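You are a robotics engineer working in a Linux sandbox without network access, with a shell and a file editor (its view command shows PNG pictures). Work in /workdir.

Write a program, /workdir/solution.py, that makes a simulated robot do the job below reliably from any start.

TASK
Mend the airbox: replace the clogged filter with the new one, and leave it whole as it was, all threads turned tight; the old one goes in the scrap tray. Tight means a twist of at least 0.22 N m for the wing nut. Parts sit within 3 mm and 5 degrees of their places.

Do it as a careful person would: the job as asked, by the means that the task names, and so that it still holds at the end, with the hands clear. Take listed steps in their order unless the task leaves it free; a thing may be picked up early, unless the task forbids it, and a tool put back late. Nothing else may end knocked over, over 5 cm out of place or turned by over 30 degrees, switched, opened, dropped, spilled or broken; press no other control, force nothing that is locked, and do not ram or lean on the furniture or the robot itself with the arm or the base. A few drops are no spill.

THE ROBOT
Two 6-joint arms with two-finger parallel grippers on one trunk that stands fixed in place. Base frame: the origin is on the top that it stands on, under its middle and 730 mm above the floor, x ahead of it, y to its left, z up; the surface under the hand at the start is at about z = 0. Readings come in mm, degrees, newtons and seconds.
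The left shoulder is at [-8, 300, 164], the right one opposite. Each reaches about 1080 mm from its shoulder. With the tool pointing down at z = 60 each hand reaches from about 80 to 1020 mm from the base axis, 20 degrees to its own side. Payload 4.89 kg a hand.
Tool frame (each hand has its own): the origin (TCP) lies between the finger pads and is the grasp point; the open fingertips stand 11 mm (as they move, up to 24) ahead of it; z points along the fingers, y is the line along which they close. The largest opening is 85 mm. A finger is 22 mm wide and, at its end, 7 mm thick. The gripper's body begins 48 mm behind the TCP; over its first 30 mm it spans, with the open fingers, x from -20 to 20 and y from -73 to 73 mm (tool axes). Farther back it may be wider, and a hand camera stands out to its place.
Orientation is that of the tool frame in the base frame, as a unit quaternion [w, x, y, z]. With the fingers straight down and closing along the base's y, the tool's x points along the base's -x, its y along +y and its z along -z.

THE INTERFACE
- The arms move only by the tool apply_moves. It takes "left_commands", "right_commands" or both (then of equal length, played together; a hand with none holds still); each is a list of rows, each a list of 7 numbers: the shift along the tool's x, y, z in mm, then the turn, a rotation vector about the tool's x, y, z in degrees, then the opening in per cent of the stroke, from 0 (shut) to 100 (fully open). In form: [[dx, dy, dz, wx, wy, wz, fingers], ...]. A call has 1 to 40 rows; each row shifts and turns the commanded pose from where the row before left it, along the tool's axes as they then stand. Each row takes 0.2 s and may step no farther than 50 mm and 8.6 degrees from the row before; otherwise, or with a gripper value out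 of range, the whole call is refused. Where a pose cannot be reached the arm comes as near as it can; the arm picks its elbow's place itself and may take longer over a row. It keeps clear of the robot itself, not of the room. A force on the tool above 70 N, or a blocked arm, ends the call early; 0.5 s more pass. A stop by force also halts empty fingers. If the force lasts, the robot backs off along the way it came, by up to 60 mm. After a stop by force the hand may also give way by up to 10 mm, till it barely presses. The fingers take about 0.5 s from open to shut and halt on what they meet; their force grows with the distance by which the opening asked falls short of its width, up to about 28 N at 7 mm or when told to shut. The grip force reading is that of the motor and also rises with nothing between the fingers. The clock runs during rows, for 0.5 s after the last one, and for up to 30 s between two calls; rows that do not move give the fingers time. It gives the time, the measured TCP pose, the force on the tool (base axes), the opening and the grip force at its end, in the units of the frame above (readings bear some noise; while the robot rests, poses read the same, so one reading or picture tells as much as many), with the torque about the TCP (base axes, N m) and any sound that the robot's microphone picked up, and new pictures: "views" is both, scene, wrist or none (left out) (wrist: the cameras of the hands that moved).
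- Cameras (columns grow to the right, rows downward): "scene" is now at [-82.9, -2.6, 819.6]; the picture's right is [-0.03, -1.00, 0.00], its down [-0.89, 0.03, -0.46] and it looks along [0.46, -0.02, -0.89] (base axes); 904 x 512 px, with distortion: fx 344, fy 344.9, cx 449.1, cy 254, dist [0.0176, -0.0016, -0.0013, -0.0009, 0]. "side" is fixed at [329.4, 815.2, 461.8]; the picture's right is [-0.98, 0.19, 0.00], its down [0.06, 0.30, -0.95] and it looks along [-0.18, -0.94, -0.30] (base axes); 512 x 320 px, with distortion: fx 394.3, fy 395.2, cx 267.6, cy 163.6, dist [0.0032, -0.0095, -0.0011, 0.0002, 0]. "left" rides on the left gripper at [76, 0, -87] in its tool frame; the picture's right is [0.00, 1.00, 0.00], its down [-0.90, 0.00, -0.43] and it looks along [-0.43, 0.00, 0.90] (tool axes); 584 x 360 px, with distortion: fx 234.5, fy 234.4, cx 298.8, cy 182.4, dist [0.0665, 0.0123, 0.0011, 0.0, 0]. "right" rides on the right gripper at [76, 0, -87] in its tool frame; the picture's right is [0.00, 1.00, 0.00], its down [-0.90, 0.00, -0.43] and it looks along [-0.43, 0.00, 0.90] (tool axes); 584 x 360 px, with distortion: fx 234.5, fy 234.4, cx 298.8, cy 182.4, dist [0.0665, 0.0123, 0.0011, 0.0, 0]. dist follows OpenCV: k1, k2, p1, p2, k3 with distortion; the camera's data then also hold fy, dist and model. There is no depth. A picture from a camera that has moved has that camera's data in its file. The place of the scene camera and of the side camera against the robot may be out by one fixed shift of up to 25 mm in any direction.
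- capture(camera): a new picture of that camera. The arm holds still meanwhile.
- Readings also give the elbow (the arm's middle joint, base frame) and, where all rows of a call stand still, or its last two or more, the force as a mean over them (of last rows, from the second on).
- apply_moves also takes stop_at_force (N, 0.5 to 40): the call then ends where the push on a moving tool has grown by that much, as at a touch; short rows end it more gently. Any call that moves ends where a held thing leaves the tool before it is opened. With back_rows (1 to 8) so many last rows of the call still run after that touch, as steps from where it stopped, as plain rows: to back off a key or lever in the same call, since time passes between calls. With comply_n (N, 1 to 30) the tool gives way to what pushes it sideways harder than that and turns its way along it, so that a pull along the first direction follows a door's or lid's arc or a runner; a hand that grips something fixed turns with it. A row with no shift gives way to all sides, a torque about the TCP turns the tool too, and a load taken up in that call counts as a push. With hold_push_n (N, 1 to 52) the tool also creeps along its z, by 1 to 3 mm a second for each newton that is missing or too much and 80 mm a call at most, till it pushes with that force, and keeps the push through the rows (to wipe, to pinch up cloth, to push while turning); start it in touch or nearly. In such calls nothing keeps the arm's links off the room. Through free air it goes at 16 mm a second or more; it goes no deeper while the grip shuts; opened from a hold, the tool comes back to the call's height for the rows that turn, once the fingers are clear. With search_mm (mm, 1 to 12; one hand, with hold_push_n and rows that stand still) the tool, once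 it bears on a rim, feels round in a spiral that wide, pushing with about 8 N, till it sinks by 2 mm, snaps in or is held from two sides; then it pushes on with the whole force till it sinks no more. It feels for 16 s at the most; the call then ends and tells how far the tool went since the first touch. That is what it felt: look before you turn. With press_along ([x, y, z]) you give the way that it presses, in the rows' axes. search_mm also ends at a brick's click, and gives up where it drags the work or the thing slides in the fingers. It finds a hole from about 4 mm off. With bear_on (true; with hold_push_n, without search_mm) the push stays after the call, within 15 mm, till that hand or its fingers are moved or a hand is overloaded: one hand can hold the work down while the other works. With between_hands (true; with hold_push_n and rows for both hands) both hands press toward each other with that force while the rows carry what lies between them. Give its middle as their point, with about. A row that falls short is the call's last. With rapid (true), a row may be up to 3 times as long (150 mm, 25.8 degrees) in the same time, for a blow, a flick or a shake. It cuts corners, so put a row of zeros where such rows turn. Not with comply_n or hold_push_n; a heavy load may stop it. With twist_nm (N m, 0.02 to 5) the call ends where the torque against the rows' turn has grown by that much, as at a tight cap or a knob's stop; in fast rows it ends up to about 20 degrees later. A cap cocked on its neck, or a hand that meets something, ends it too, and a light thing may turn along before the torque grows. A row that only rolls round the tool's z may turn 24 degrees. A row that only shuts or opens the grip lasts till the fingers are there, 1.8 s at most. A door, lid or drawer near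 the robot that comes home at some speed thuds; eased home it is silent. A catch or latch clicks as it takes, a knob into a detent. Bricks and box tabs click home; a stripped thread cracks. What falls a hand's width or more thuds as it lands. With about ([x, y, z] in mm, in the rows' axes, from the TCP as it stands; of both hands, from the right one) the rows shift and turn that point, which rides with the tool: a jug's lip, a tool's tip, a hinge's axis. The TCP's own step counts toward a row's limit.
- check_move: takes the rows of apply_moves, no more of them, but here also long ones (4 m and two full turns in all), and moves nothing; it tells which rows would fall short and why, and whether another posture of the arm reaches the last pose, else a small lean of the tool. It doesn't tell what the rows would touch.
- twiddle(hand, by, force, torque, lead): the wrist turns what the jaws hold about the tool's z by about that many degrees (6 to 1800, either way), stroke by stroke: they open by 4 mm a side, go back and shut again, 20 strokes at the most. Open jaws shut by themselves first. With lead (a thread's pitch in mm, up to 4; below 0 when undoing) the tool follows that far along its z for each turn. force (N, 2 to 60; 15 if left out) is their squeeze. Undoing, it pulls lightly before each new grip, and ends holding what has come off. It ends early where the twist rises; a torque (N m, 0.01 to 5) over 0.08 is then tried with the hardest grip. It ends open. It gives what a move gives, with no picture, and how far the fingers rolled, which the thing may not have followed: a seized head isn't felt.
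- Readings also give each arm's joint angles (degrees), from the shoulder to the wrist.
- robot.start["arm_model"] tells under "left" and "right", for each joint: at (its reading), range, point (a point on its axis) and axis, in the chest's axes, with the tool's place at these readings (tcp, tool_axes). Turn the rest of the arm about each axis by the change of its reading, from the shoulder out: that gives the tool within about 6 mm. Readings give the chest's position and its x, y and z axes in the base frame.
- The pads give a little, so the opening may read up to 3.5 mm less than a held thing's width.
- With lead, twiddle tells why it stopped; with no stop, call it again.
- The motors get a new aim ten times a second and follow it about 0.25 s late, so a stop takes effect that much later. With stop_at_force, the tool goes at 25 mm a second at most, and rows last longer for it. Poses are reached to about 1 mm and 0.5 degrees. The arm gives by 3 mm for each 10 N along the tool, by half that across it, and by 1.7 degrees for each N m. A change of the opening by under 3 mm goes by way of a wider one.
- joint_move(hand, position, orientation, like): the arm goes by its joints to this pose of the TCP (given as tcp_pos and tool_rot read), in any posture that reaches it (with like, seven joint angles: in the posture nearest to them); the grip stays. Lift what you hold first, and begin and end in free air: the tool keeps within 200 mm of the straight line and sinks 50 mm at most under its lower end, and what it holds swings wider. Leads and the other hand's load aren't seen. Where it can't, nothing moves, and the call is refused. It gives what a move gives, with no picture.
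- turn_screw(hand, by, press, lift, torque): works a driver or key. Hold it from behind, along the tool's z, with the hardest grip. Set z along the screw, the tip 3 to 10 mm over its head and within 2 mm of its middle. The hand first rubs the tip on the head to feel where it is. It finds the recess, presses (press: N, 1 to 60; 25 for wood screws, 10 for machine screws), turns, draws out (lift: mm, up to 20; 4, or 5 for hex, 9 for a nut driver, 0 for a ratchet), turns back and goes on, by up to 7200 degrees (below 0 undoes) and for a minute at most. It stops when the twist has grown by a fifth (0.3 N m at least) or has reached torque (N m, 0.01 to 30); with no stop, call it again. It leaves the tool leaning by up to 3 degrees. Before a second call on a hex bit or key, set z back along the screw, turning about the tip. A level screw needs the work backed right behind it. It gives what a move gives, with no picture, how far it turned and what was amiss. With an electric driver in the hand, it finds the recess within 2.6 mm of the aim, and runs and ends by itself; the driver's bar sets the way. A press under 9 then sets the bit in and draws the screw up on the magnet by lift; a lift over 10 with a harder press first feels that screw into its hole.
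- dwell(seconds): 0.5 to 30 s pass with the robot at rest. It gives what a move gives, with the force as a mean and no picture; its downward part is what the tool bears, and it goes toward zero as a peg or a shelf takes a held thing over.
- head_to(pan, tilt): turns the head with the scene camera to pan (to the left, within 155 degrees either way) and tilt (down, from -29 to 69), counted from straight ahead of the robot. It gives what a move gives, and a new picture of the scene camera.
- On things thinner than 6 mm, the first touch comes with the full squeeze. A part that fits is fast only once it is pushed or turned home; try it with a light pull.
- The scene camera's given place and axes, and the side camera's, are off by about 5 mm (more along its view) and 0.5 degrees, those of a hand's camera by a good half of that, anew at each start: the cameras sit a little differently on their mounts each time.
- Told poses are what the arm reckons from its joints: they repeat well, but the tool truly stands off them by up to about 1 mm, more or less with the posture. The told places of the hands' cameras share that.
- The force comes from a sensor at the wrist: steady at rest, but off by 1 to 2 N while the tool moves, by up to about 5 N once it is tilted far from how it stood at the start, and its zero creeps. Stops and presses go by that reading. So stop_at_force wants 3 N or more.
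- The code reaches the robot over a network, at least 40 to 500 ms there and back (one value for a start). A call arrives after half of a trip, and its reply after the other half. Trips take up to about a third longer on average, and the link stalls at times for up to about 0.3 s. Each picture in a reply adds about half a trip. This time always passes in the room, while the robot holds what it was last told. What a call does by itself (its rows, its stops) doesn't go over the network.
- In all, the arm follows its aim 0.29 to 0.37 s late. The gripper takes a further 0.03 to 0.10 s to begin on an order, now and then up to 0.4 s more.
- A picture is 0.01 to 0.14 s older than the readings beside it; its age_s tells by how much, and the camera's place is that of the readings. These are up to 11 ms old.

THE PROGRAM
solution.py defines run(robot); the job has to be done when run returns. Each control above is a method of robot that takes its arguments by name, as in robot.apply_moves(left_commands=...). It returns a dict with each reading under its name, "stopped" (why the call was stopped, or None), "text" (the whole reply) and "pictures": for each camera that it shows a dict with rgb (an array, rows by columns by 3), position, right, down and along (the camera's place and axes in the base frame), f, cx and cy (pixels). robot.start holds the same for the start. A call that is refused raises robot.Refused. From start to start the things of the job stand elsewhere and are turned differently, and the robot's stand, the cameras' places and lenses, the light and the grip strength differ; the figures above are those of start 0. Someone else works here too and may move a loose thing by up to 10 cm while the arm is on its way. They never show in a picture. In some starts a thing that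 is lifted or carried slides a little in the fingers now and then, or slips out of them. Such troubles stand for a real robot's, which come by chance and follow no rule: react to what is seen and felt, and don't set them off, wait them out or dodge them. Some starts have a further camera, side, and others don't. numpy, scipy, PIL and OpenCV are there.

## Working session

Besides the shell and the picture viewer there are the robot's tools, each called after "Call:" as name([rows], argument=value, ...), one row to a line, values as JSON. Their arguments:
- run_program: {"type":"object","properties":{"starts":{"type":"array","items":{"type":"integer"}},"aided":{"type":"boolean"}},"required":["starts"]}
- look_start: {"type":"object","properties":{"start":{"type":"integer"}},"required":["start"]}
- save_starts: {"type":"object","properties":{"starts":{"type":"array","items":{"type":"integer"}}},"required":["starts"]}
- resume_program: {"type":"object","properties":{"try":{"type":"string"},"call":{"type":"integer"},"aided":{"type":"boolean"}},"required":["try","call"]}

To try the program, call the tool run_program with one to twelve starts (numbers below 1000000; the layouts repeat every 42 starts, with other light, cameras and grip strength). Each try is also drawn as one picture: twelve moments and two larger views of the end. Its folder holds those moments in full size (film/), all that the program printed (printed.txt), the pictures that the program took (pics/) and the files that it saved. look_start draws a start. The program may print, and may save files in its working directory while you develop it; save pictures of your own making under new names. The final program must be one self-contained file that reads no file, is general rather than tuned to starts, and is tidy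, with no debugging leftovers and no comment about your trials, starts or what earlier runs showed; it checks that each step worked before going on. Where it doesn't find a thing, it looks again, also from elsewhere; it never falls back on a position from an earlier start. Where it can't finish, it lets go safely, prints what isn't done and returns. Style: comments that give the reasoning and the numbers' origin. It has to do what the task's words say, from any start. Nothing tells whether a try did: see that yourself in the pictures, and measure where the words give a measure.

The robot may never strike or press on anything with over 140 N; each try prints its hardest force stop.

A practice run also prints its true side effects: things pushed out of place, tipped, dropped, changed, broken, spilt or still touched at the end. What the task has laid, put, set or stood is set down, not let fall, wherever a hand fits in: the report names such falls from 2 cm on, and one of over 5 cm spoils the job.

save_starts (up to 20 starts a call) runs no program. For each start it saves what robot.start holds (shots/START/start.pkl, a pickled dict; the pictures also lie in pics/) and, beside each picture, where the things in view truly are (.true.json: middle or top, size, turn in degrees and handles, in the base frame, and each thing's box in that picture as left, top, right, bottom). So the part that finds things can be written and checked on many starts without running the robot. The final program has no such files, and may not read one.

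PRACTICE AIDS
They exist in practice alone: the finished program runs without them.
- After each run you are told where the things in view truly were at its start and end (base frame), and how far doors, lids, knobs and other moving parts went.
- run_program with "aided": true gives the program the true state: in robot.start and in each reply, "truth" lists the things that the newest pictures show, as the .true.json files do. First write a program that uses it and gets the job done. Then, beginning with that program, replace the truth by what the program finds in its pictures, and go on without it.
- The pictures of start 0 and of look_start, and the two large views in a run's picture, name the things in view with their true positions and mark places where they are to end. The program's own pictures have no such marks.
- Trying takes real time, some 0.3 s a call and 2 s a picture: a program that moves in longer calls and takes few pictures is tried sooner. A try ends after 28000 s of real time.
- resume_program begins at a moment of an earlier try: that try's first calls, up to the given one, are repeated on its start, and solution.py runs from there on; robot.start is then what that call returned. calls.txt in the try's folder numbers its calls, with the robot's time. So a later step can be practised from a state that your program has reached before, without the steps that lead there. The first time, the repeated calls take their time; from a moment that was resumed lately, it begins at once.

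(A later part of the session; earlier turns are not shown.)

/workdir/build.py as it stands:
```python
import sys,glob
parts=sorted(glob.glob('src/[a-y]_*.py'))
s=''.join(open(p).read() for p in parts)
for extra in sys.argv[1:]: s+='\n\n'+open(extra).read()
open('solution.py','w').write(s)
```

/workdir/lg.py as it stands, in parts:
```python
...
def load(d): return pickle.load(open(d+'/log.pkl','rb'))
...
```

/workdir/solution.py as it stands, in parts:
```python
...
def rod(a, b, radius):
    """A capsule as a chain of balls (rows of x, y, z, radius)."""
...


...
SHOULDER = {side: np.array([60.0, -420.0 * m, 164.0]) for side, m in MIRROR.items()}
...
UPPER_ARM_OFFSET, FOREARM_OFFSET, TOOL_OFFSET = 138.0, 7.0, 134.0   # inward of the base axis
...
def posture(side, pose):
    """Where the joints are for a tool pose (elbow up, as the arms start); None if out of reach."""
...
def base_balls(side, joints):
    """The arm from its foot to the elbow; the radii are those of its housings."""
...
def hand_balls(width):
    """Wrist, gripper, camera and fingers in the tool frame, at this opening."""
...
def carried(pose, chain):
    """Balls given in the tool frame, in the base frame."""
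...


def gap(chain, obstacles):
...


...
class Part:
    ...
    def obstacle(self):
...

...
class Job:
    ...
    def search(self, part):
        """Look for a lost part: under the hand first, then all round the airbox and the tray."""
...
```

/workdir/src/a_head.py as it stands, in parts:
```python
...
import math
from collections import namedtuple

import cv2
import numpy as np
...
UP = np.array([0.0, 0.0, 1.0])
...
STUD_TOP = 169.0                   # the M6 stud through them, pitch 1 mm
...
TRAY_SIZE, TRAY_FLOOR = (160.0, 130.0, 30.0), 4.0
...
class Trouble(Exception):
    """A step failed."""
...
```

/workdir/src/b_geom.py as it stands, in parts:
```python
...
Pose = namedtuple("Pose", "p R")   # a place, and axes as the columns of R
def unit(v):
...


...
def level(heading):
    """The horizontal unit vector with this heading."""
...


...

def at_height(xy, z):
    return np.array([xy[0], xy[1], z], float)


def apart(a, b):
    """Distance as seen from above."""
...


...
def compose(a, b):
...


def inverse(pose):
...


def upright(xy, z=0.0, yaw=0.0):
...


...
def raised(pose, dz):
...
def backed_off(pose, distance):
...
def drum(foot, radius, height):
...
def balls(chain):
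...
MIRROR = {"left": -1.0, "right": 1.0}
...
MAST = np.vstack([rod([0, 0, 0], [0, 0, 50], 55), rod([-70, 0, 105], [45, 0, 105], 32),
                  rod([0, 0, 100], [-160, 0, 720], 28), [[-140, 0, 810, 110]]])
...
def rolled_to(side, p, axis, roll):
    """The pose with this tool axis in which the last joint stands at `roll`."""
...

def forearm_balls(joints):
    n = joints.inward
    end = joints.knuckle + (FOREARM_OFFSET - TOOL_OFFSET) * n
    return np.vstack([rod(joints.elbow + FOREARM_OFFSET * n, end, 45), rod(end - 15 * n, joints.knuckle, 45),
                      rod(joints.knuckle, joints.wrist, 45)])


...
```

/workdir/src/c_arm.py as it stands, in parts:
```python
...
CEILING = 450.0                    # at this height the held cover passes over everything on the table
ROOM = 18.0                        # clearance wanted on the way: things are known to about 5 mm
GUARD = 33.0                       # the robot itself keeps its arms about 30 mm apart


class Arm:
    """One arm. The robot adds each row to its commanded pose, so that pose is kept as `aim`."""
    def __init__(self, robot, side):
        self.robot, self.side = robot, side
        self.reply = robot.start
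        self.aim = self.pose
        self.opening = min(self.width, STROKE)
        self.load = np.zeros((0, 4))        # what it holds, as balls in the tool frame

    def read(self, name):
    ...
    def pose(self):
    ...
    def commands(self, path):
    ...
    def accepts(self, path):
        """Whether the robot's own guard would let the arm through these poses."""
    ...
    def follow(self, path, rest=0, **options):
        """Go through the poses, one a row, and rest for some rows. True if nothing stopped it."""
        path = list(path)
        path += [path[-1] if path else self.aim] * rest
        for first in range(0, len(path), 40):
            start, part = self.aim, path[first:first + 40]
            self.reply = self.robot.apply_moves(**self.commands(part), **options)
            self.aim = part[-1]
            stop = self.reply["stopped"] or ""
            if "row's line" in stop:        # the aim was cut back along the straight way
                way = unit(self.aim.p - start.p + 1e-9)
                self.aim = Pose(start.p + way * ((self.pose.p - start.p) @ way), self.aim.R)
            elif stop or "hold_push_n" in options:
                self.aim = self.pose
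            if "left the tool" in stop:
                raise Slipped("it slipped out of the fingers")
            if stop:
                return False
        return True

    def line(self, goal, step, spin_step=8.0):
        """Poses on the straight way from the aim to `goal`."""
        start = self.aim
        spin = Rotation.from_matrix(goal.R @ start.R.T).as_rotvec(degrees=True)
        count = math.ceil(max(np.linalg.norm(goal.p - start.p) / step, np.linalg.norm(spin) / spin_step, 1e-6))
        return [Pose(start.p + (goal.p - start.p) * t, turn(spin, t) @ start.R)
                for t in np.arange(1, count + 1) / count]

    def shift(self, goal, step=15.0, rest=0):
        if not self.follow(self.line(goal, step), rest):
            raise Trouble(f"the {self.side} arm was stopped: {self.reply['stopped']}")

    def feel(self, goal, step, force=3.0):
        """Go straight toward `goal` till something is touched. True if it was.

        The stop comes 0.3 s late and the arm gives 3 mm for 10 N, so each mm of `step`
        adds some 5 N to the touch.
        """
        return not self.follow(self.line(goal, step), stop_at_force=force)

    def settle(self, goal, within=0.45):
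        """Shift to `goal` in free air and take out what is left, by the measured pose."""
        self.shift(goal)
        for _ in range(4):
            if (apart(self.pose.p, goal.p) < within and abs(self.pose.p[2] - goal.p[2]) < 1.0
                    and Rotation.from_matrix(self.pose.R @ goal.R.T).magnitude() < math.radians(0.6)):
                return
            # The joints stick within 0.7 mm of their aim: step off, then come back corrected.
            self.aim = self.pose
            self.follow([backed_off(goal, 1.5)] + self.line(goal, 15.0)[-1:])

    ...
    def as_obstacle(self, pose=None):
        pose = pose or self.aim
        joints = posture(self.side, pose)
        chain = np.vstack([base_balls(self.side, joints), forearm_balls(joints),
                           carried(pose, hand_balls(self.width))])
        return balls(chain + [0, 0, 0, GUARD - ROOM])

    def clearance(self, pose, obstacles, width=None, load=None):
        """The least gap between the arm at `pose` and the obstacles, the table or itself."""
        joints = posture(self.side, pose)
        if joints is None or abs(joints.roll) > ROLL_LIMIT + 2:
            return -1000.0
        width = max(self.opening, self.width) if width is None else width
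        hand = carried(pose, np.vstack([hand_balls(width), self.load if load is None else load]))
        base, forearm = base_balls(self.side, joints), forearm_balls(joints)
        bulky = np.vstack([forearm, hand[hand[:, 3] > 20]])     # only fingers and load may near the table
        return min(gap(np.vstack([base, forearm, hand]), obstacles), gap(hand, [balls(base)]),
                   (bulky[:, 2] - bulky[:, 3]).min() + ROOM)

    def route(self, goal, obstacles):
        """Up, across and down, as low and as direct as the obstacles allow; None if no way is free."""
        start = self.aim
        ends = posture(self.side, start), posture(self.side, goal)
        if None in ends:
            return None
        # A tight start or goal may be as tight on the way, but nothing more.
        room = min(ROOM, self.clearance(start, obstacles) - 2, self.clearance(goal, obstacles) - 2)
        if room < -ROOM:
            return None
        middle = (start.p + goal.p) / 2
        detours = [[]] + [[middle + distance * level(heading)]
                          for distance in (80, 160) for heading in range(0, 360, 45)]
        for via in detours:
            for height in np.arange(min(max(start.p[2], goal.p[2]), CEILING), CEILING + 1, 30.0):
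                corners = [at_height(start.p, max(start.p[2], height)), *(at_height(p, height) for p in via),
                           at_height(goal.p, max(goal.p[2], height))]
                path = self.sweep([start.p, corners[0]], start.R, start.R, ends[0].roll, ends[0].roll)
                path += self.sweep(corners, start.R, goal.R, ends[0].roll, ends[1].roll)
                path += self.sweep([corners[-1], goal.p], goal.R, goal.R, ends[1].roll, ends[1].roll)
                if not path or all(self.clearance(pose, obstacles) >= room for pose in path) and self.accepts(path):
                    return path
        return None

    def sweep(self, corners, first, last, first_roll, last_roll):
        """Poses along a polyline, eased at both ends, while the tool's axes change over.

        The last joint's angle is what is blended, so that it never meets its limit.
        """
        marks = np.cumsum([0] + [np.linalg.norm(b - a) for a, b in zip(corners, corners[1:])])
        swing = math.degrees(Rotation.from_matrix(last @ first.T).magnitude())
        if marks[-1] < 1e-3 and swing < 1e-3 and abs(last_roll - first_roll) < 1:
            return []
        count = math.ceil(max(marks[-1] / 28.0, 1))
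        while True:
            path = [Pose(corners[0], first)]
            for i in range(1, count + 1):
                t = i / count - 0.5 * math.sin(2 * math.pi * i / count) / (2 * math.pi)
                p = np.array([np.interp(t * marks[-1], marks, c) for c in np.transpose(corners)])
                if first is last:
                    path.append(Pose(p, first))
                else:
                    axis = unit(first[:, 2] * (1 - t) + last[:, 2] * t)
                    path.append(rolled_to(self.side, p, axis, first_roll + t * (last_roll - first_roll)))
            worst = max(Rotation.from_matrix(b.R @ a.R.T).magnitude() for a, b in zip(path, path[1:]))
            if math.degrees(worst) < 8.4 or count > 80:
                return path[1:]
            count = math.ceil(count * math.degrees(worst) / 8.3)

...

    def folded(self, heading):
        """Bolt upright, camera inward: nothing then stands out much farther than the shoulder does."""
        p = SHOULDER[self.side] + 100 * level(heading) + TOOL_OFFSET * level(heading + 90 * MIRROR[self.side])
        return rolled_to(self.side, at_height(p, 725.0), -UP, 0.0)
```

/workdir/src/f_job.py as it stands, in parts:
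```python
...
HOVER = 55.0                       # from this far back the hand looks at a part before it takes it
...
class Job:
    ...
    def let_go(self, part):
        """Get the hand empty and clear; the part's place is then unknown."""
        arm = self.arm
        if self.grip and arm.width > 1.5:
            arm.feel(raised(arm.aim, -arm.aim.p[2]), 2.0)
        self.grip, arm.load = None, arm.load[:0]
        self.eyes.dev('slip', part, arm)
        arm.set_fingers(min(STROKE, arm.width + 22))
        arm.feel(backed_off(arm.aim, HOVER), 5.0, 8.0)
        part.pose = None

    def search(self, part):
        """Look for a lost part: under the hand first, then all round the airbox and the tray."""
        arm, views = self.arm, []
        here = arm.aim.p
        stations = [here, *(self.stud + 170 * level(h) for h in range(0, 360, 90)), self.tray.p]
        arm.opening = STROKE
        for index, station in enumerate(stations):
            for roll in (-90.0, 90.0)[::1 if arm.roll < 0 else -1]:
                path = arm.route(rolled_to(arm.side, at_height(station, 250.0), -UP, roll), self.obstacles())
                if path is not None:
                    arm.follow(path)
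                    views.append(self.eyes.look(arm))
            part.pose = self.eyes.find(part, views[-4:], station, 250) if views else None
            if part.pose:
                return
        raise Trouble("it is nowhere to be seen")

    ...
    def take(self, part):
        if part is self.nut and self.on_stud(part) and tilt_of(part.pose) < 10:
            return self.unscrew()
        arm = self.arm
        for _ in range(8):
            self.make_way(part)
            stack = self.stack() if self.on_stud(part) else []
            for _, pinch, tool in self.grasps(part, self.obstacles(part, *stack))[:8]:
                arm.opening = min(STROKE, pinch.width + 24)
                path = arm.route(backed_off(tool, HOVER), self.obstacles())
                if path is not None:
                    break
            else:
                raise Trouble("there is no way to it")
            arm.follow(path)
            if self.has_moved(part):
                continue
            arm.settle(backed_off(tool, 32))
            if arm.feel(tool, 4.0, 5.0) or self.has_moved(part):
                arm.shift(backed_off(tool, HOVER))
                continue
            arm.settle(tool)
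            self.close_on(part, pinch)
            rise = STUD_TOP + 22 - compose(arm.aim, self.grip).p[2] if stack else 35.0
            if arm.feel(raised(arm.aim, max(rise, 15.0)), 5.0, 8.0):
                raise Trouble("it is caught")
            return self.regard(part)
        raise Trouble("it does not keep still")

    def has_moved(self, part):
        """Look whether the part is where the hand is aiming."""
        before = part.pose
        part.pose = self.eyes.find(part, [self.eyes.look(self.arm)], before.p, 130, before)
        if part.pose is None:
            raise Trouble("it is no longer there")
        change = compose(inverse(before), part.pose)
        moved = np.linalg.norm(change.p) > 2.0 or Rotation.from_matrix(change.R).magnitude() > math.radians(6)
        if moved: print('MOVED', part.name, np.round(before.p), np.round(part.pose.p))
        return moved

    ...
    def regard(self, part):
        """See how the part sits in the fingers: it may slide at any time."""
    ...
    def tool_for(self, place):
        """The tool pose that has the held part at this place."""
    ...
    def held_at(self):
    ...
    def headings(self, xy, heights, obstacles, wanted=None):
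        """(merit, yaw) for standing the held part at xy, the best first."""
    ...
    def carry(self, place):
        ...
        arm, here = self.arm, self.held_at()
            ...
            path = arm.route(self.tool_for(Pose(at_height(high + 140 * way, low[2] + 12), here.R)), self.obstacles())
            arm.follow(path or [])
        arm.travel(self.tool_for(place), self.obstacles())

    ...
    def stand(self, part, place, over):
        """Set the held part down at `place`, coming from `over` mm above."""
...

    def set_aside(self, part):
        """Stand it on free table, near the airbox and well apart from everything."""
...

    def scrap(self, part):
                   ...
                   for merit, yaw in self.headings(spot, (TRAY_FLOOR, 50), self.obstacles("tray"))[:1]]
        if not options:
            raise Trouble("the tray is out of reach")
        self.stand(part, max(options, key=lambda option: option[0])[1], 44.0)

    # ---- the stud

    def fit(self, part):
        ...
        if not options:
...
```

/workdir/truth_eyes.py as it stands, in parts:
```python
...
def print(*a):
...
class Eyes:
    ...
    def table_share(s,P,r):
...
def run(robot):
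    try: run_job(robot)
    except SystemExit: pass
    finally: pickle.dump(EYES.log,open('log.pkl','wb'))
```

Call:
run_program(starts=[1,23,38,3], aided=true)

```text
start 1: the program ran to its end; ended at 419 s after 996 calls; force stops 0; side effects: none; picture: runs/026_start1/film.png
truly, at the start (base frame, mm): new filter middle [152.0, -265.0, 33.0], turned -145.0 degrees; airbox cover middle [130.0, -100.0, 121.0], turned -90.0 degrees; wing nut middle [130.0, -100.0, 174.0], turned -90.0 degrees; scrap tray top [140.0, 230.0, 4.0], turned -90.0 degrees; leaflet middle [386.0, -161.0, 133.0], turned -83.0 degrees
truly, at the end (base frame, mm): new filter middle [152.0, -265.0, 33.0], turned -145.0 degrees; airbox cover middle [331.0, 137.0, 43.0], turned -60.0 degrees; wing nut middle [196.0, 77.0, 10.0], turned -60.0 degrees; clogged filter middle [140.0, 230.0, 37.0], turned 24.0 degrees; scrap tray top [140.0, 230.0, 4.0], turned -90.0 degrees; scrap tray middle [140.0, 230.0, 15.0], turned -90.0 degrees
FOUND new filter [152.0, -265.0, 33.0] 0
clogged filter: nothing is under it
AT 291.9 [140.2 229.6  97.4] {'name': 'clogged filter', 'centre': [140.0, 230.0, 65.0], 'size': [53.0, 56.0, 66.0], 'yaw': 29.0, 'tilt': 0, 'foot_top_z': [32.0, 98.0]}
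clogged filter: it is nowhere to be seen
AT 295.4 [140.3 229.6 117.7] {'name': 'clogged filter', 'centre': [140.0, 230.0, 37.0], 'size': [53.0, 56.0, 66.0], 'yaw': 24.0, 'tilt': 0, 'foot_top_z': [4.0, 70.0]}
FOUND clogged filter [140.0, 230.0, 37.0] 0
Stopped: row 1 steps farther than a row can; nothing moved. Not done: put the clogged filter in the tray; fit the new filter; fit the cover; screw the wing nut on tight

start 23: the program ran to its end; ended at 412 s after 272 calls; force stops 1, the hardest at 70 N; side effects: none; picture: runs/026_start23/film.png
truly, at the start (base frame, mm): new filter middle [51.0, 213.0, 33.0], turned -18.0 degrees; airbox cover middle [170.0, 100.0, 121.0], turned 90.0 degrees; wing nut middle [170.0, 100.0, 174.0], turned 90.0 degrees; scrap tray top [160.0, -230.0, 4.0], turned 90.0 degrees
truly, at the end (base frame, mm): new filter middle [51.0, 213.0, 33.0], turned -18.0 degrees; airbox cover middle [-81.0, 208.0, 43.0], turned 122.0 degrees; wing nut middle [314.0, -23.0, 10.0], turned -149.0 degrees; clogged filter middle [159.0, -230.0, 37.0], turned 0.0 degrees; scrap tray top [160.0, -230.0, 4.0], turned 90.0 degrees; leaflet middle [-207.0, 74.0, 133.0], turned 97.0 degrees
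FOUND new filter [51.0, 213.0, 33.0] 0
SLID cover 251.5 [-6.5  0.8 -1.6] tilt 10 w 38.0
new filter: the right arm has no free way to [170. 100. 258.]
AT 329.4 [ 51.4 212.8  66.6] {'name': 'new filter', 'centre': [51.0, 213.0, 33.0], 'size': [53.0, 56.0, 66.0], 'yaw': -18.0, 'tilt': 0, 'foot_top_z': [0.0, 66.0]}
new filter: it is nowhere to be seen
AT 334.7 [ 51.  212.9 121.4] {'name': 'new filter', 'centre': [51.0, 213.0, 33.0], 'size': [53.0, 56.0, 66.0], 'yaw': -18.0, 'tilt': 0, 'foot_top_z': [0.0, 66.0]}
new filter: it is nowhere to be seen
AT 356.4 [ 51.6 213.1 176.6] {'name': 'new filter', 'centre': [51.0, 213.0, 33.0], 'size': [53.0, 56.0, 66.0], 'yaw': -18.0, 'tilt': 0, 'foot_top_z': [0.0, 66.0]}
new filter: it is nowhere to be seen
AT 375.2 [ 51.2 213.5 227.5] {'name': 'new filter', 'centre': [51.0, 213.0, 33.0], 'size': [53.0, 56.0, 66.0], 'yaw': -18.0, 'tilt': 0, 'foot_top_z': [0.0, 66.0]}
FOUND new filter [51.0, 213.0, 33.0] 0
Stopped: row 1 steps farther than a row can; nothing moved. Not done: fit the new filter; fit the cover; screw the wing nut on tight

start 38: the program ran to its end; ended at 451 s after 326 calls; force stops 0; side effects: none; picture: runs/026_start38/film.png
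truly, at the start (base frame, mm): new filter middle [47.0, -278.0, 33.0], turned -138.0 degrees; airbox cover middle [130.0, -100.0, 121.0], turned -90.0 degrees; wing nut middle [130.0, -100.0, 174.0], turned -90.0 degrees; scrap tray top [140.0, 230.0, 4.0], turned -90.0 degrees; leaflet middle [391.0, -26.0, 133.0], turned -79.0 degrees
truly, at the end (base frame, mm): new filter middle [113.0, -256.0, 33.0], turned -131.0 degrees; airbox cover middle [93.0, 92.0, 43.0], turned -121.0 degrees; wing nut middle [195.0, 78.0, 10.0], turned -60.0 degrees; clogged filter middle [139.0, 232.0, 37.0], turned -121.0 degrees; scrap tray top [140.0, 230.0, 4.0], turned -90.0 degrees; leaflet middle [391.0, -26.0, 133.0], turned -79.0 degrees
FOUND new filter [47.0, -278.0, 33.0] 0
SLID clogged filter 287.4 [ 3.1 -0.5 -1.5] tilt 7 w 53.2
new filter: the left arm has no free way to [129. -99. 259.]
AT 321.4 [  46.8 -276.7   68.2] {'name': 'new filter', 'centre': [48.0, -278.0, 33.0], 'size': [53.0, 56.0, 66.0], 'yaw': -137.0, 'tilt': 0, 'foot_top_z': [0.0, 66.0]}
FOUND new filter [48.0, -278.0, 33.0] 0
MOVED new filter [  48. -278.    0.] [ 112. -256.    0.]
new filter: the left arm has no free way to [ 130. -100.  257.]
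AT 377.5 [ 112.  -255.6   66.1] {'name': 'new filter', 'centre': [113.0, -256.0, 33.0], 'size': [53.0, 56.0, 66.0], 'yaw': -131.0, 'tilt': 0, 'foot_top_z': [0.0, 66.0]}
new filter: it is nowhere to be seen
AT 382.7 [ 111.9 -255.3  121.3] {'name': 'new filter', 'centre': [113.0, -256.0, 33.0], 'size': [53.0, 56.0, 66.0], 'yaw': -131.0, 'tilt': 0, 'foot_top_z': [0.0, 66.0]}
new filter: it is nowhere to be seen
AT 406.0 [ 111.8 -255.5  176.2] {'name': 'new filter', 'centre': [113.0, -256.0, 33.0], 'size': [53.0, 56.0, 66.0], 'yaw': -131.0, 'tilt': 0, 'foot_top_z': [0.0, 66.0]}
new filter: it is nowhere to be seen
AT 427.1 [ 111.8 -255.1  227.7] {'name': 'new filter', 'centre': [113.0, -256.0, 33.0], 'size': [53.0, 56.0, 66.0], 'yaw': -131.0, 'tilt': 0, 'foot_top_z': [0.0, 66.0]}
new filter: it is nowhere to be seen
AT 444.6 [ 111.8 -255.1  227.6] {'name': 'new filter', 'centre': [113.0, -256.0, 33.0], 'size': [53.0, 56.0, 66.0], 'yaw': -131.0, 'tilt': 0, 'foot_top_z': [0.0, 66.0]}
new filter: it is nowhere to be seen
AT 447.7 [ 111.8 -255.1  227.6] {'name': 'new filter', 'centre': [113.0, -256.0, 33.0], 'size': [53.0, 56.0, 66.0], 'yaw': -131.0, 'tilt': 0, 'foot_top_z': [0.0, 66.0]}
Stopped: the new filter could not be handled. Not done: fit the new filter; fit the cover; screw the wing nut on tight

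start 3: the program ran to its end; ended at 392 s after 321 calls; force stops 0; side effects: none; picture: runs/026_start3/film.png
truly, at the start (base frame, mm): new filter middle [275.0, 251.0, 33.0], turned 131.0 degrees; airbox cover middle [170.0, 100.0, 121.0], turned 90.0 degrees; wing nut middle [170.0, 100.0, 174.0], turned 90.0 degrees; scrap tray top [160.0, -230.0, 4.0], turned 90.0 degrees
truly, at the end (base frame, mm): new filter middle [275.0, 251.0, 33.0], turned 131.0 degrees; airbox cover middle [-29.0, 216.0, 43.0], turned 120.0 degrees; wing nut middle [316.0, -21.0, 10.0], turned -150.0 degrees; clogged filter middle [161.0, -231.0, 37.0], turned 0.0 degrees; scrap tray top [160.0, -230.0, 4.0], turned 90.0 degrees
FOUND new filter [275.0, 251.0, 33.0] 0
new filter: the right arm has no free way to [170. 100. 257.]
AT 316.2 [274.6 250.6  66.1] {'name': 'new filter', 'centre': [275.0, 251.0, 33.0], 'size': [53.0, 56.0, 66.0], 'yaw': 131.0, 'tilt': 0, 'foot_top_z': [0.0, 66.0]}
new filter: it is nowhere to be seen
AT 321.4 [274.7 250.5 121.3] {'name': 'new filter', 'centre': [275.0, 251.0, 33.0], 'size': [53.0, 56.0, 66.0], 'yaw': 131.0, 'tilt': 0, 'foot_top_z': [0.0, 66.0]}
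new filter: it is nowhere to be seen
AT 343.8 [274.8 250.8 176.5] {'name': 'new filter', 'centre': [275.0, 251.0, 33.0], 'size': [53.0, 56.0, 66.0], 'yaw': 131.0, 'tilt': 0, 'foot_top_z': [0.0, 66.0]}
new filter: it is nowhere to be seen
AT 363.0 [274.7 250.6 216.6] {'name': 'new filter', 'centre': [275.0, 251.0, 33.0], 'size': [53.0, 56.0, 66.0], 'yaw': 131.0, 'tilt': 0, 'foot_top_z': [0.0, 66.0]}
FOUND new filter [275.0, 251.0, 33.0] 0
Stopped: row 1 steps farther than a row can; nothing moved. Not done: fit the new filter; fit the cover; screw the wing nut on tight
```

```bash
cd /workdir && grep -n -i "force\|stop" runs/026_start23/calls.txt | head; cat runs/026_start23/out.txt | cut -c1-140 | head -20; python3 - <<'E'
import json,glob
for s in (3,23,28,39,45,17,37):
    for f in glob.glob(f'shots/{s}/pics/*.true.json'):
        t=[t for t in json.load(open(f))['things'] if t['name']=='leaflet']
        if t: print(s,t[0]['centre'],t[0]['yaw']);break
E
```

```text
FOUND new filter [51.0, 213.0, 33.0] 0
  hand wing nut 206.8 [169.7  99.8 209.1] [ 0.4  0.1 -0.9] 0 12.8
  hand wing nut 212.4 [314.2 -23.   61. ] [-0.1 -0.1  0. ] 0 12.8
  hand cover 244.5 [170.  100.1 287.2] [0.  0.4 0.6] 0 38.0
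  hand cover 251.5 [-83.7 191.9 132. ] [-6.5  0.8 -1.6] 10 38.0
SLID cover 251.5 [-6.5  0.8 -1.6] tilt 10 w 38.0
  hand clogged filter 282.9 [170.   99.6 256.1] [ 0.6 -0.5  0.1] 0 55.2
  hand clogged filter 291.5 [ 158.4 -229.9  112.2] [ 0.4 -0.5  0.2] 0 55.2
  hand new filter 323.7 [ 51.1 212.6 100.6] [-0.3 -0.1  0.1] 0 52.8
new filter: the right arm has no free way to [170. 100. 258.]
AT 329.4 [ 51.4 212.8  66.6] {'name': 'new filter', 'centre': [51.0, 213.0, 33.0], 'size': [53.0, 56.0, 66.0], 'yaw': -18.0, 'tilt': 0, 'foo
new filter: it is nowhere to be seen
AT 334.7 [ 51.  212.9 121.4] {'name': 'new filter', 'centre': [51.0, 213.0, 33.0], 'size': [53.0, 56.0, 66.0], 'yaw': -18.0, 'tilt': 0, 'foo
new filter: it is nowhere to be seen
AT 356.4 [ 51.6 213.1 176.6] {'name': 'new filter', 'centre': [51.0, 213.0, 33.0], 'size': [53.0, 56.0, 66.0], 'yaw': -18.0, 'tilt': 0, 'foo
new filter: it is nowhere to be seen
AT 375.2 [ 51.2 213.5 227.5] {'name': 'new filter', 'centre': [51.0, 213.0, 33.0], 'size': [53.0, 56.0, 66.0], 'yaw': -18.0, 'tilt': 0, 'foo
FOUND new filter [51.0, 213.0, 33.0] 0
Stopped: row 1 steps farther than a row can; nothing moved. Not done: fit the new filter; fit the cover; screw the wing nut on tight
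17 [171.0, 83.0, 133.0] 87.0
```

View /workdir/runs/026_start23/film.png

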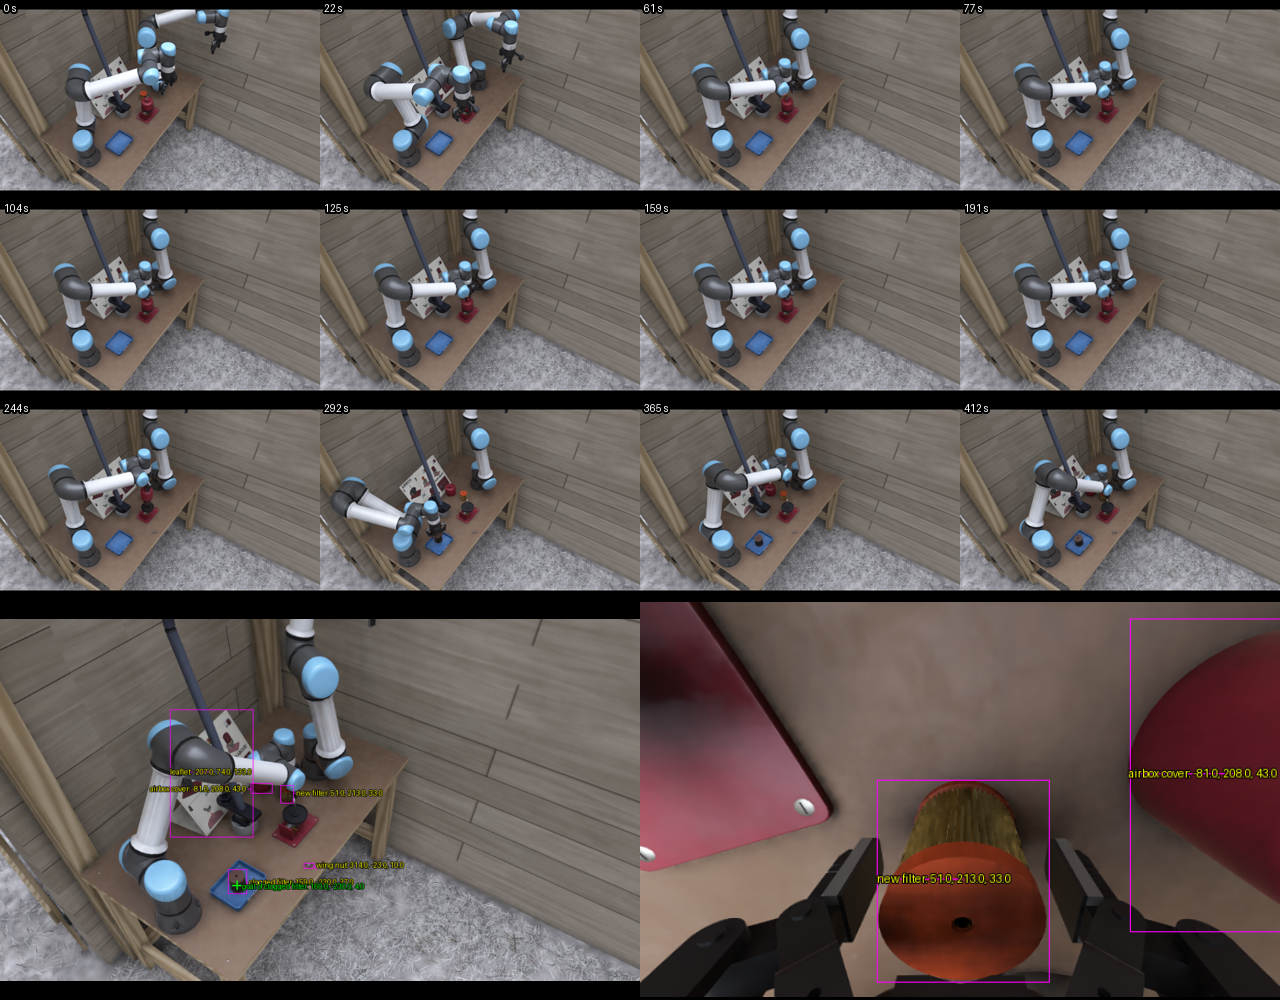

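```bash
cd /workdir && grep -n " 28[0-9]\.\| 29[0-2]\." runs/026_start1/calls.txt; cat > x1.py <<'E'
np.set_printoptions(precision=1,suppress=True,linewidth=200)
def run(robot):
    a=Arm(robot,'left');a.opening=0;a.width
    print(a.pose.p,a.roll,a.clearance(a.pose,[balls(MAST)]),a.read('joint angles'))
    r=robot.apply_moves(left_commands=[[0,0,10,0,0,0,0]]*5);print({k:v for k,v in r.items() if k in('stopped','left_tcp_pos')},r['text'][:500]);a.reply=r
    print(a.clearance(a.pose,[balls(MAST)]))
    r=robot.apply_moves(left_commands=[[0,0,-10,0,0,0,0]]*2);print(r['left_tcp_pos'])
    a.reply=r;a.aim=a.pose
    for xy in ([140,230],[150,207],[120,230],[140,250]):
      for roll in range(-150,151,60):
        path=[rolled_to('left',at_height(xy,z),-UP,roll) for z in np.arange(250,40,-6.)]
        t=robot.check_move(**a.commands(path))['text']
        import re
        m=re.search(r'\(row (\d+): ([^;]*);',t)
        i=int(m.group(1))-1 if m else -1
        print(xy,roll,path[i].p[2],round(a.clearance(path[i],[balls(MAST)],55)),m and m.group(2))
E
cat > build0.py <<'E'
import sys
open('solution.py','w').write(''.join(open(p).read() for p in ['src/a_head.py','src/b_geom.py','src/c_arm.py','src/d_parts.py'])+'\n\n'+open(sys.argv[1]).read())
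E
python3 build0.py x1.py
```

```text
163:163 285.0 s apply_moves
164:164 291.9 s apply_moves
165:165 292.0 s capture
```

```bash
cd /workdir && sed -n 152,170p runs/026_start1/calls.txt; grep hand runs/026_start1/out.txt | tail -2
```

```text
152 261.0 s apply_moves
153 262.1 s apply_moves
154 264.0 s apply_moves
155 269.3 s apply_moves
156 269.4 s capture
157 269.7 s check_move
158 272.6 s apply_moves
159 272.7 s check_move
160 277.9 s apply_moves
161 277.9 s capture
162 279.1 s apply_moves
163 285.0 s apply_moves
164 291.9 s apply_moves
165 292.0 s capture
166 293.7 s apply_moves
167 295.4 s apply_moves
168 295.5 s check_move
169 295.6 s check_move
170 295.7 s check_move
  hand clogged filter 269.3 [129.8 -99.7 256.1] [-0.4 -0.2 -0.5] 0 53.6
  hand clogged filter 277.9 [140.  229.9 112.2] [-0.2 -0.4 -0.4] 0 53.6
```

Call:
resume_program(try="026_start1", call=161)

```text
start 1: the program ran to its end; ended at 282 s after 26 calls; force stops 0; side effects: filter old is still touched; picture: runs/027_start1/film.png
truly, at the start (base frame, mm): new filter middle [152.0, -265.0, 33.0], turned -145.0 degrees; airbox cover middle [130.0, -100.0, 121.0], turned -90.0 degrees; wing nut middle [130.0, -100.0, 174.0], turned -90.0 degrees; scrap tray top [140.0, 230.0, 4.0], turned -90.0 degrees; leaflet middle [386.0, -161.0, 133.0], turned -83.0 degrees
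truly, at the end (base frame, mm): new filter middle [152.0, -265.0, 33.0], turned -145.0 degrees; airbox cover middle [331.0, 137.0, 43.0], turned -60.0 degrees; wing nut middle [196.0, 77.0, 10.0], turned -60.0 degrees; clogged filter middle [140.0, 230.0, 85.0], turned 29.0 degrees; scrap tray top [140.0, 230.0, 4.0], turned -90.0 degrees; scrap tray middle [140.0, 230.0, 15.0], turned -90.0 degrees
[139.9 229.7 112.4] 71.0 28.545795091357107 [26.4, -50.6, 0.0, 152.3, 102.0, 89.8, 71.0]
{'stopped': None, 'left_tcp_pos': [140.3, 229.6, 97.2]} t: 279.1
left_tcp_pos: [140.3, 229.6, 97.2]
left_tool_rot: [0.0, -0.379, 0.926, -0.003]
left_wrist_force: [-0.3, 0.3, -0.2]
left_moment: [-0.02, -0.05, 0.01]
left_grip_width: 53.6
left_grip_force: 28.7
left_joint angles: [26.4, -49.5, 0.0, 154.4, 105.2, 89.8, 70.9]
left_elbow: [-232.0, 557.1, 440.1]
left hand out of reach, approached as far as the arm can: row 2 (row 2: the arm would meet the robot's body; short by 5.0 mm and 0.0 degrees)
right_tcp_pos: [225.5, -439.0, 724.8]
right_tool_rot: [-0
27.778372733552274
[140.4, 230.0, 117.3]
[140, 230] -150 250.0 84 joint 6 at its end (1 is at the shoulder)
[140, 230] -90 94.0 26 the arm would meet the robot's body
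[140, 230] -30 106.0 2 the arm would meet the robot's body
[140, 230] 30 106.0 4 the arm would meet the robot's body
[140, 230] 90 94.0 26 the arm would meet the robot's body
[140, 230] 150 64.0 53 the arm would meet the robot's body
[150, 207] -150 250.0 112 joint 6 at its end (1 is at the shoulder)
[150, 207] -90 46.0 68 None
[150, 207] -30 46.0 25 None
[150, 207] 30 46.0 27 None
[150, 207] 90 46.0 68 None
[150, 207] 150 46.0 85 None
[120, 230] -150 250.0 76 joint 6 at its end (1 is at the shoulder)
[120, 230] -90 136.0 23 the arm would meet the robot's body
[120, 230] -30 118.0 1 the arm would meet the robot's body
[120, 230] 30 118.0 3 the arm would meet the robot's body
[120, 230] 90 136.0 23 the arm would meet the robot's body
[120, 230] 150 64.0 43 the arm would meet the robot's body
[140, 250] -150 250.0 62 joint 6 at its end (1 is at the shoulder)
[140, 250] -90 178.0 19 the arm would meet the robot's body
[140, 250] -30 136.0 2 the arm would meet the robot's body
[140, 250] 30 136.0 4 the arm would meet the robot's body
[140, 250] 90 178.0 19 the arm would meet the robot's body
[140, 250] 150 118.0 30 the arm would meet the robot's body
```

```bash
cd /workdir && cat > t1.py <<'E'
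exec(open('solution.py').read())
for xy,roll,z in (([140,230],-90,97),([140,230],150,64),([120,230],90,136),([120,230],150,64),([140,250],90,178),([140,250],150,118),([150,207],90,46),([140,230],30,106)):
    P=rolled_to('left',at_height(xy,z),-UP,roll);j=posture('left',P)
    n=j.inward;end = j.knuckle + (FOREARM_OFFSET - TOOL_OFFSET) * n
    w=np.vstack([rod(end - 15 * n, j.knuckle, 45),rod(j.knuckle,j.wrist,45)]);b=base_balls('left',j)
    h=carried(P,hand_balls(55))
    d=np.linalg.norm(h[:,None,:3]-b[None,:,:3],axis=2)-h[:,None,3]-b[None,:,3];i,k=np.unravel_index(d.argmin(),d.shape)
    print(xy,roll,z,round(gap(w,[balls(b)])),round(gap(h,[balls(b)])),hand_balls(55)[i].round(),b[k].round(),round(np.linalg.norm(j.knuckle-SHOULDER['left'])))
E
python3 t1.py
```

```text
[140, 230] -90 97 66 26 [  0. -50. -65.  17.] [ -7. 286. 164.  64.] 228
[140, 230] 150 64 35 53 [   0.    0. -105.   41.] [ -7. 286. 164.  64.] 203
[120, 230] 90 136 101 23 [  0.  48. -54.  17.] [-15. 290. 164.  64.] 257
[120, 230] 150 64 32 43 [   0.    0. -105.   41.] [-15. 290. 164.  64.] 201
[140, 250] 90 178 134 19 [  0.  40. -22.  17.] [ 10. 278. 164.  64.] 291
[140, 250] 150 118 80 30 [  0.  48. -54.  17.] [ 10. 278. 164.  64.] 240
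[150, 207] 90 46 36 68 [  0.  50. -65.  17.] [-19. 292. 164.  64.] 203
[140, 230] 30 106 74 4 [  84.    0. -100.   29.] [ -7. 286. 164.  64.] 235
```

```bash
cd /workdir && python3 - <<'E'
s=open('src/c_arm.py').read()
s=s.replace('''GUARD = 33.0                       # the robot itself keeps its arms about 30 mm apart
''','''GUARD = 35.0                       # the robot's own guard keeps its links this far apart
ASIDE = [np.zeros(3)] + [size * level(heading) for size in (60, 130) for heading in range(0, 360, 45)]
''')
s=s.replace('''            stop = self.reply["stopped"] or ""
''','''            stop = self.reply["stopped"] or ("out of reach" if "out of reach" in self.reply["text"] else "")
''')
s=s.replace('''        return not self.follow(self.line(goal, step), stop_at_force=force)
''','''        touched = not self.follow(self.line(goal, step), stop_at_force=force)
        if touched and not self.reply["stopped"]:
            raise Trouble(f"the {self.side} arm cannot reach {np.round(goal.p)}")
        return touched
''')
s=s.replace('''            raise Trouble(f"the {self.side} arm was stopped: {self.reply['stopped']}")''','''            raise Trouble(f"the {self.side} arm did not get to {np.round(goal.p)}")''')
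s=s.replace('''            self.aim = self.pose
            self.follow([backed_off(goal, 1.5)] + self.line(goal, 15.0)[-1:])
''','''            self.follow([backed_off(goal, 1.5), goal])
''').replace("step off, then come back corrected.","step off and come back.").replace('"""Shift to `goal` in free air and take out what is left, by the measured pose."""','"""Shift to `goal` in free air, and see to it that the tool really gets there."""')
s=s.replace('''        return min(gap(np.vstack([base, forearm, hand]), obstacles), gap(hand, [balls(base)]),
''','''        own = gap(np.vstack([forearm[-WRIST_BALLS:], hand]), [balls(base)]) - (GUARD - ROOM)
        return min(gap(np.vstack([base, forearm, hand]), obstacles), own,
''')
a=s.index('    def route(');b=s.index('    def sweep(')
s=s[:a]+'''    def route(self, goal, obstacles, then=()):
        """Up, across and down, as low and as direct as the obstacles allow; None if no way is free.

        The robot is asked whether it would go that way, and on through the poses in `then`.
        """
        start = self.aim
        # A tight start or goal may be as tight on the way, but nothing more.
        room = min(ROOM, self.clearance(start, obstacles) - 2, self.clearance(goal, obstacles) - 2)
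        if room < -2 * ROOM:
            return None

        def is_clear(path):
            return all(self.clearance(pose, obstacles) >= room for pose in path)

        def climb(end, height):
            """From one end to the crossing height, after a step aside if something hangs over it."""
            for aside in ASIDE:
                foot, top = Pose(end.p + aside, end.R), Pose(at_height(end.p + aside, max(end.p[2], height)), end.R)
                path = [end] + self.sweep(end, foot) + self.sweep(foot, top)
                if is_clear(path):
                    return path
            return None
        heights = np.arange(min(max(start.p[2], goal.p[2]), CEILING), CEILING + 1, 30.0)
        climbs, refusals = {}, 0
        for height, via in sorted(product(heights, ASIDE), key=lambda way: way[0] + np.linalg.norm(way[1])):
            if height not in climbs:
                climbs[height] = climb(start, height), climb(goal, height)
            up, down = climbs[height]
            across = self.sweep(up[-1], down[-1], via) if up and down else None
            if across is not None and is_clear(across):
                path = up[1:] + across + down[-2::-1] or [goal]
                if self.accepts(path + list(then)):
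                    return path
                refusals += 1
                if refusals == 4:
                    break
        return None

    def sweep(self, first, last, bulge=ASIDE[0]):
        """Poses on the way from one pose to another, which may bulge sideways; eased at both ends.

        The last joint's angle is what is blended, so that it never meets its limit.
        """
        length = np.linalg.norm(last.p - first.p) + np.linalg.norm(bulge)
        if np.allclose(first.R, last.R, atol=1e-6):
            return [Pose(first.p + t * (last.p - first.p) + 4 * t * (1 - t) * bulge, first.R)
                    for t in eased(math.ceil(length / 28.0 - 1e-3))]
        rolls = posture(self.side, first).roll, posture(self.side, last).roll
        count = math.ceil(length / 28.0 + 1e-3)
        while True:
            path = [rolled_to(self.side, first.p + t * (last.p - first.p) + 4 * t * (1 - t) * bulge,
                              unit(first.R[:, 2] + t * (last.R[:, 2] - first.R[:, 2])),
                              rolls[0] + t * (rolls[1] - rolls[0])) for t in eased(count)]
            worst = max(angle_between(a.R, b.R) for a, b in zip([first, *path], path))
            if worst < 8.4:
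                return path
            if count > 80:
                return None
            count = math.ceil(count * worst / 8.3)

    def travel(self, goal, obstacles):
        path = self.route(goal, obstacles)
        if path is None:
            raise Trouble(f"the {self.side} arm has no free way to {np.round(goal.p)}")
        self.go(path)

'''+s[s.index('    def folded('):]
s=s.replace('''    def shift(self, goal, step=15.0, rest=0):
        if not self.follow(self.line(goal, step), rest):
            raise Trouble(f"the {self.side} arm did not get to {np.round(goal.p)}")
''','''    def shift(self, goal, step=15.0, rest=0):
        self.go(self.line(goal, step), rest)
''')
s=s.replace('''    def line(self''','''    def go(self, path, rest=0):
        if not self.follow(path, rest):
            raise Trouble(f"the {self.side} arm did not get to {np.round(path[-1].p)}")

    def line(self''')
s=s.replace("Rotation.from_matrix(self.pose.R @ goal.R.T).magnitude() < math.radians(0.6)","angle_between(self.pose.R, goal.R) < 0.6")
s=s.replace("forearm[-WRIST_BALLS:]","wrist").replace("base, forearm = base_balls(self.side, joints), forearm_balls(joints)","base, (forearm, wrist) = base_balls(self.side, joints), forearm_balls(joints)").replace("bulky = np.vstack([forearm, hand","bulky = np.vstack([wrist, hand").replace("gap(np.vstack([base, forearm, hand]), obstacles)","gap(np.vstack([base, forearm, wrist, hand]), obstacles)").replace("base_balls(self.side, joints), forearm_balls(joints),\n","base_balls(self.side, joints), *forearm_balls(joints),\n")
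open('src/c_arm.py','w').write(s)

s=open('src/b_geom.py').read()
s=s.replace('''    return np.vstack([rod(joints.elbow + FOREARM_OFFSET * n, end, 45), rod(end - 15 * n, joints.knuckle, 45),
                      rod(joints.knuckle, joints.wrist, 45)])''','''    return (rod(joints.elbow + FOREARM_OFFSET * n, end, 45),
            np.vstack([rod(end - 15 * n, joints.knuckle, 45), rod(joints.knuckle, joints.wrist, 45)]))''')
s=s.replace('''def forearm_balls(joints):
''','''def forearm_balls(joints):
    """The forearm, and the wrist's joints."""
''')
s=s.replace('''def at_height(''','''def angle_between(R, S):
    return math.degrees(math.acos(np.clip((np.sum(R * S) - 1) / 2, -1, 1)))


def eased(count):
    """Steps from 0 (left out) to 1, half as long at the ends and half again as long midway."""
    t = np.arange(1, count + 1) / max(count, 1)
    return t - 0.5 * np.sin(2 * np.pi * t) / (2 * np.pi)


def at_height(''')
open('src/b_geom.py','w').write(s)
s=open('src/a_head.py').read()
s=s.replace("from collections import namedtuple\n","from collections import namedtuple\nfrom itertools import product\n")
open('src/a_head.py','w').write(s)

s=open('src/f_job.py').read()
s=s.replace('''        if self.grip and arm.width > 1.5:
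            arm.feel(raised(arm.aim, -arm.aim.p[2]), 2.0)
        self.grip, arm.load = None, arm.load[:0]
''','''        if self.grip and arm.width > 1.5:
            try:
                self.lift(part)
                return self.set_aside(part)
            except Trouble:
                if arm.width > 1.5:
                    arm.follow(arm.line(raised(arm.aim, -arm.aim.p[2]), 2.0), stop_at_force=3.0)
        self.grip, arm.load = None, arm.load[:0]
''').replace('''"""Get the hand empty and clear; the part's place is then unknown."""''','''"""Get the hand empty and clear. What it still holds is set down, not dropped."""''')
s=s.replace('''        arm.feel(backed_off(arm.aim, HOVER), 5.0, 8.0)
        part.pose = None
''','''        if arm.aim.p[2] < 230:
            arm.follow(arm.line(backed_off(arm.aim, HOVER), 5.0), stop_at_force=8.0)
        part.pose = None
''')
s=s.replace('''            rise = STUD_TOP + 22 - compose(arm.aim, self.grip).p[2] if stack else 35.0
            if arm.feel(raised(arm.aim, max(rise, 15.0)), 5.0, 8.0):
                raise Trouble("it is caught")
            return self.regard(part)
        raise Trouble("it does not keep still")
''','''            self.lift(part)
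            return self.regard(part)
        raise Trouble("it does not keep still")

    def lift(self, part):
        """Raise the held part straight up, off the stud if it is over it."""
        foot = self.held_at().p
        rise = (STUD_TOP + 22 if apart(foot, self.stud) < part.radius + 10 else 40) - foot[2]
        if self.arm.feel(raised(self.arm.aim, max(rise, 15.0)), 5.0, 8.0):
            raise Trouble("it is caught")
''')
s=s.replace("path = arm.route(backed_off(tool, HOVER), self.obstacles())","path = arm.route(backed_off(tool, HOVER), self.obstacles(), [tool, raised(tool, 40)])")
s=s.replace('''            arm.follow(path)
            if self.has_moved''','''            arm.go(path)
            if self.has_moved''').replace("                    arm.follow(path)\n","                    arm.go(path)\n").replace("arm.follow(path or [])","arm.go(path or [])")
s=s.replace("Rotation.from_matrix(change.R).magnitude() > math.radians(6)","angle_between(before.R, part.pose.R) > 6").replace("        change = compose(inverse(before), part.pose)\n","").replace("np.linalg.norm(change.p)","np.linalg.norm(part.pose.p - before.p)")
a=s.index('    def set_aside(');b=s.index('    # ---- the stud')
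s=s[:a]+'''    def can_stand(self, place, over):
        """Whether the arm gets the held part to this place, by way of a point above it."""
        return self.arm.route(self.tool_for(raised(place, over)), self.obstacles(),
                              [self.tool_for(raised(place, -10.0))]) is not None

    def set_aside(self, part):
        """Stand it on free table, near the airbox and well apart from everything."""
        spots = np.array([at_height(self.stud, 0) + r * level(h)
                          for r in range(150, 311, 20) for h in range(0, 360, 10)])
        spots = spots[spots[:, 0] > 90]        # behind the shoulders the cameras have seen little
        obstacles = self.obstacles() + [drum(upright(SHOULDER[side]), 170, 200) for side in MIRROR]
        free = np.min([obstacle(spots + 10 * UP) for obstacle in obstacles], axis=0) - part.radius
        merit = np.minimum(free, 60) - 0.1 * np.linalg.norm(spots - at_height(self.stud, 0), axis=1)
        merit += 100 * self.eyes.table_share(spots, part.radius + 45)
        if part is self.nut:                   # the best place is kept for the cover
            merit -= 50 * (np.linalg.norm(spots - spots[merit.argmax()], axis=1) < 130)
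        for spot in spots[np.argsort(-merit)[:60]]:
            for room, yaw in self.headings(spot, (0, 45), self.obstacles("airbox"))[:1]:
                if room > ROOM and self.can_stand(upright(spot, 0.0, yaw), 35.0):
                    return self.stand(part, upright(spot, 0.0, yaw), 35.0)
        raise Trouble("there is no free place for it")

    def scrap(self, part):
        """Stand it in the tray, a little off the middle if that gives the arm more room."""
        spots = [self.tray.p] + [self.tray.p + 24 * level(h) for h in range(0, 360, 45)]
        options = [(merit - 0.1 * apart(spot, self.tray.p), upright(spot, TRAY_FLOOR, yaw)) for spot in spots
                   for merit, yaw in self.headings(spot, (TRAY_FLOOR, 50), self.obstacles("tray"))[:2]]
        for _, place in sorted(options, key=lambda option: -option[0]):
            if self.can_stand(place, 44.0):
                return self.stand(part, place, 44.0)
        raise Trouble("the tray is out of reach")

'''+s[b:]
s=s.replace('''        if not options:
            raise Trouble("it cannot be brought over the stud as it is held")

        def at(z):
            return upright(self.stud, z, options[0][1])
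''','''        for _, yaw in options:
            if self.can_stand(upright(self.stud, part.seat_z, yaw), STUD_TOP + 22 - part.seat_z):
                break
        else:
            raise Trouble("it cannot be brought over the stud as it is held")

        def at(z):
            return upright(self.stud, z, yaw)
''')
open('src/f_job.py','w').write(s)
E
sed -i 's/    except SystemExit: pass/    except SystemExit: pass/' truth_eyes.py; python3 build.py truth_eyes.py; python3 -c "exec(open('solution.py').read())"
```

```text
(no output)
```

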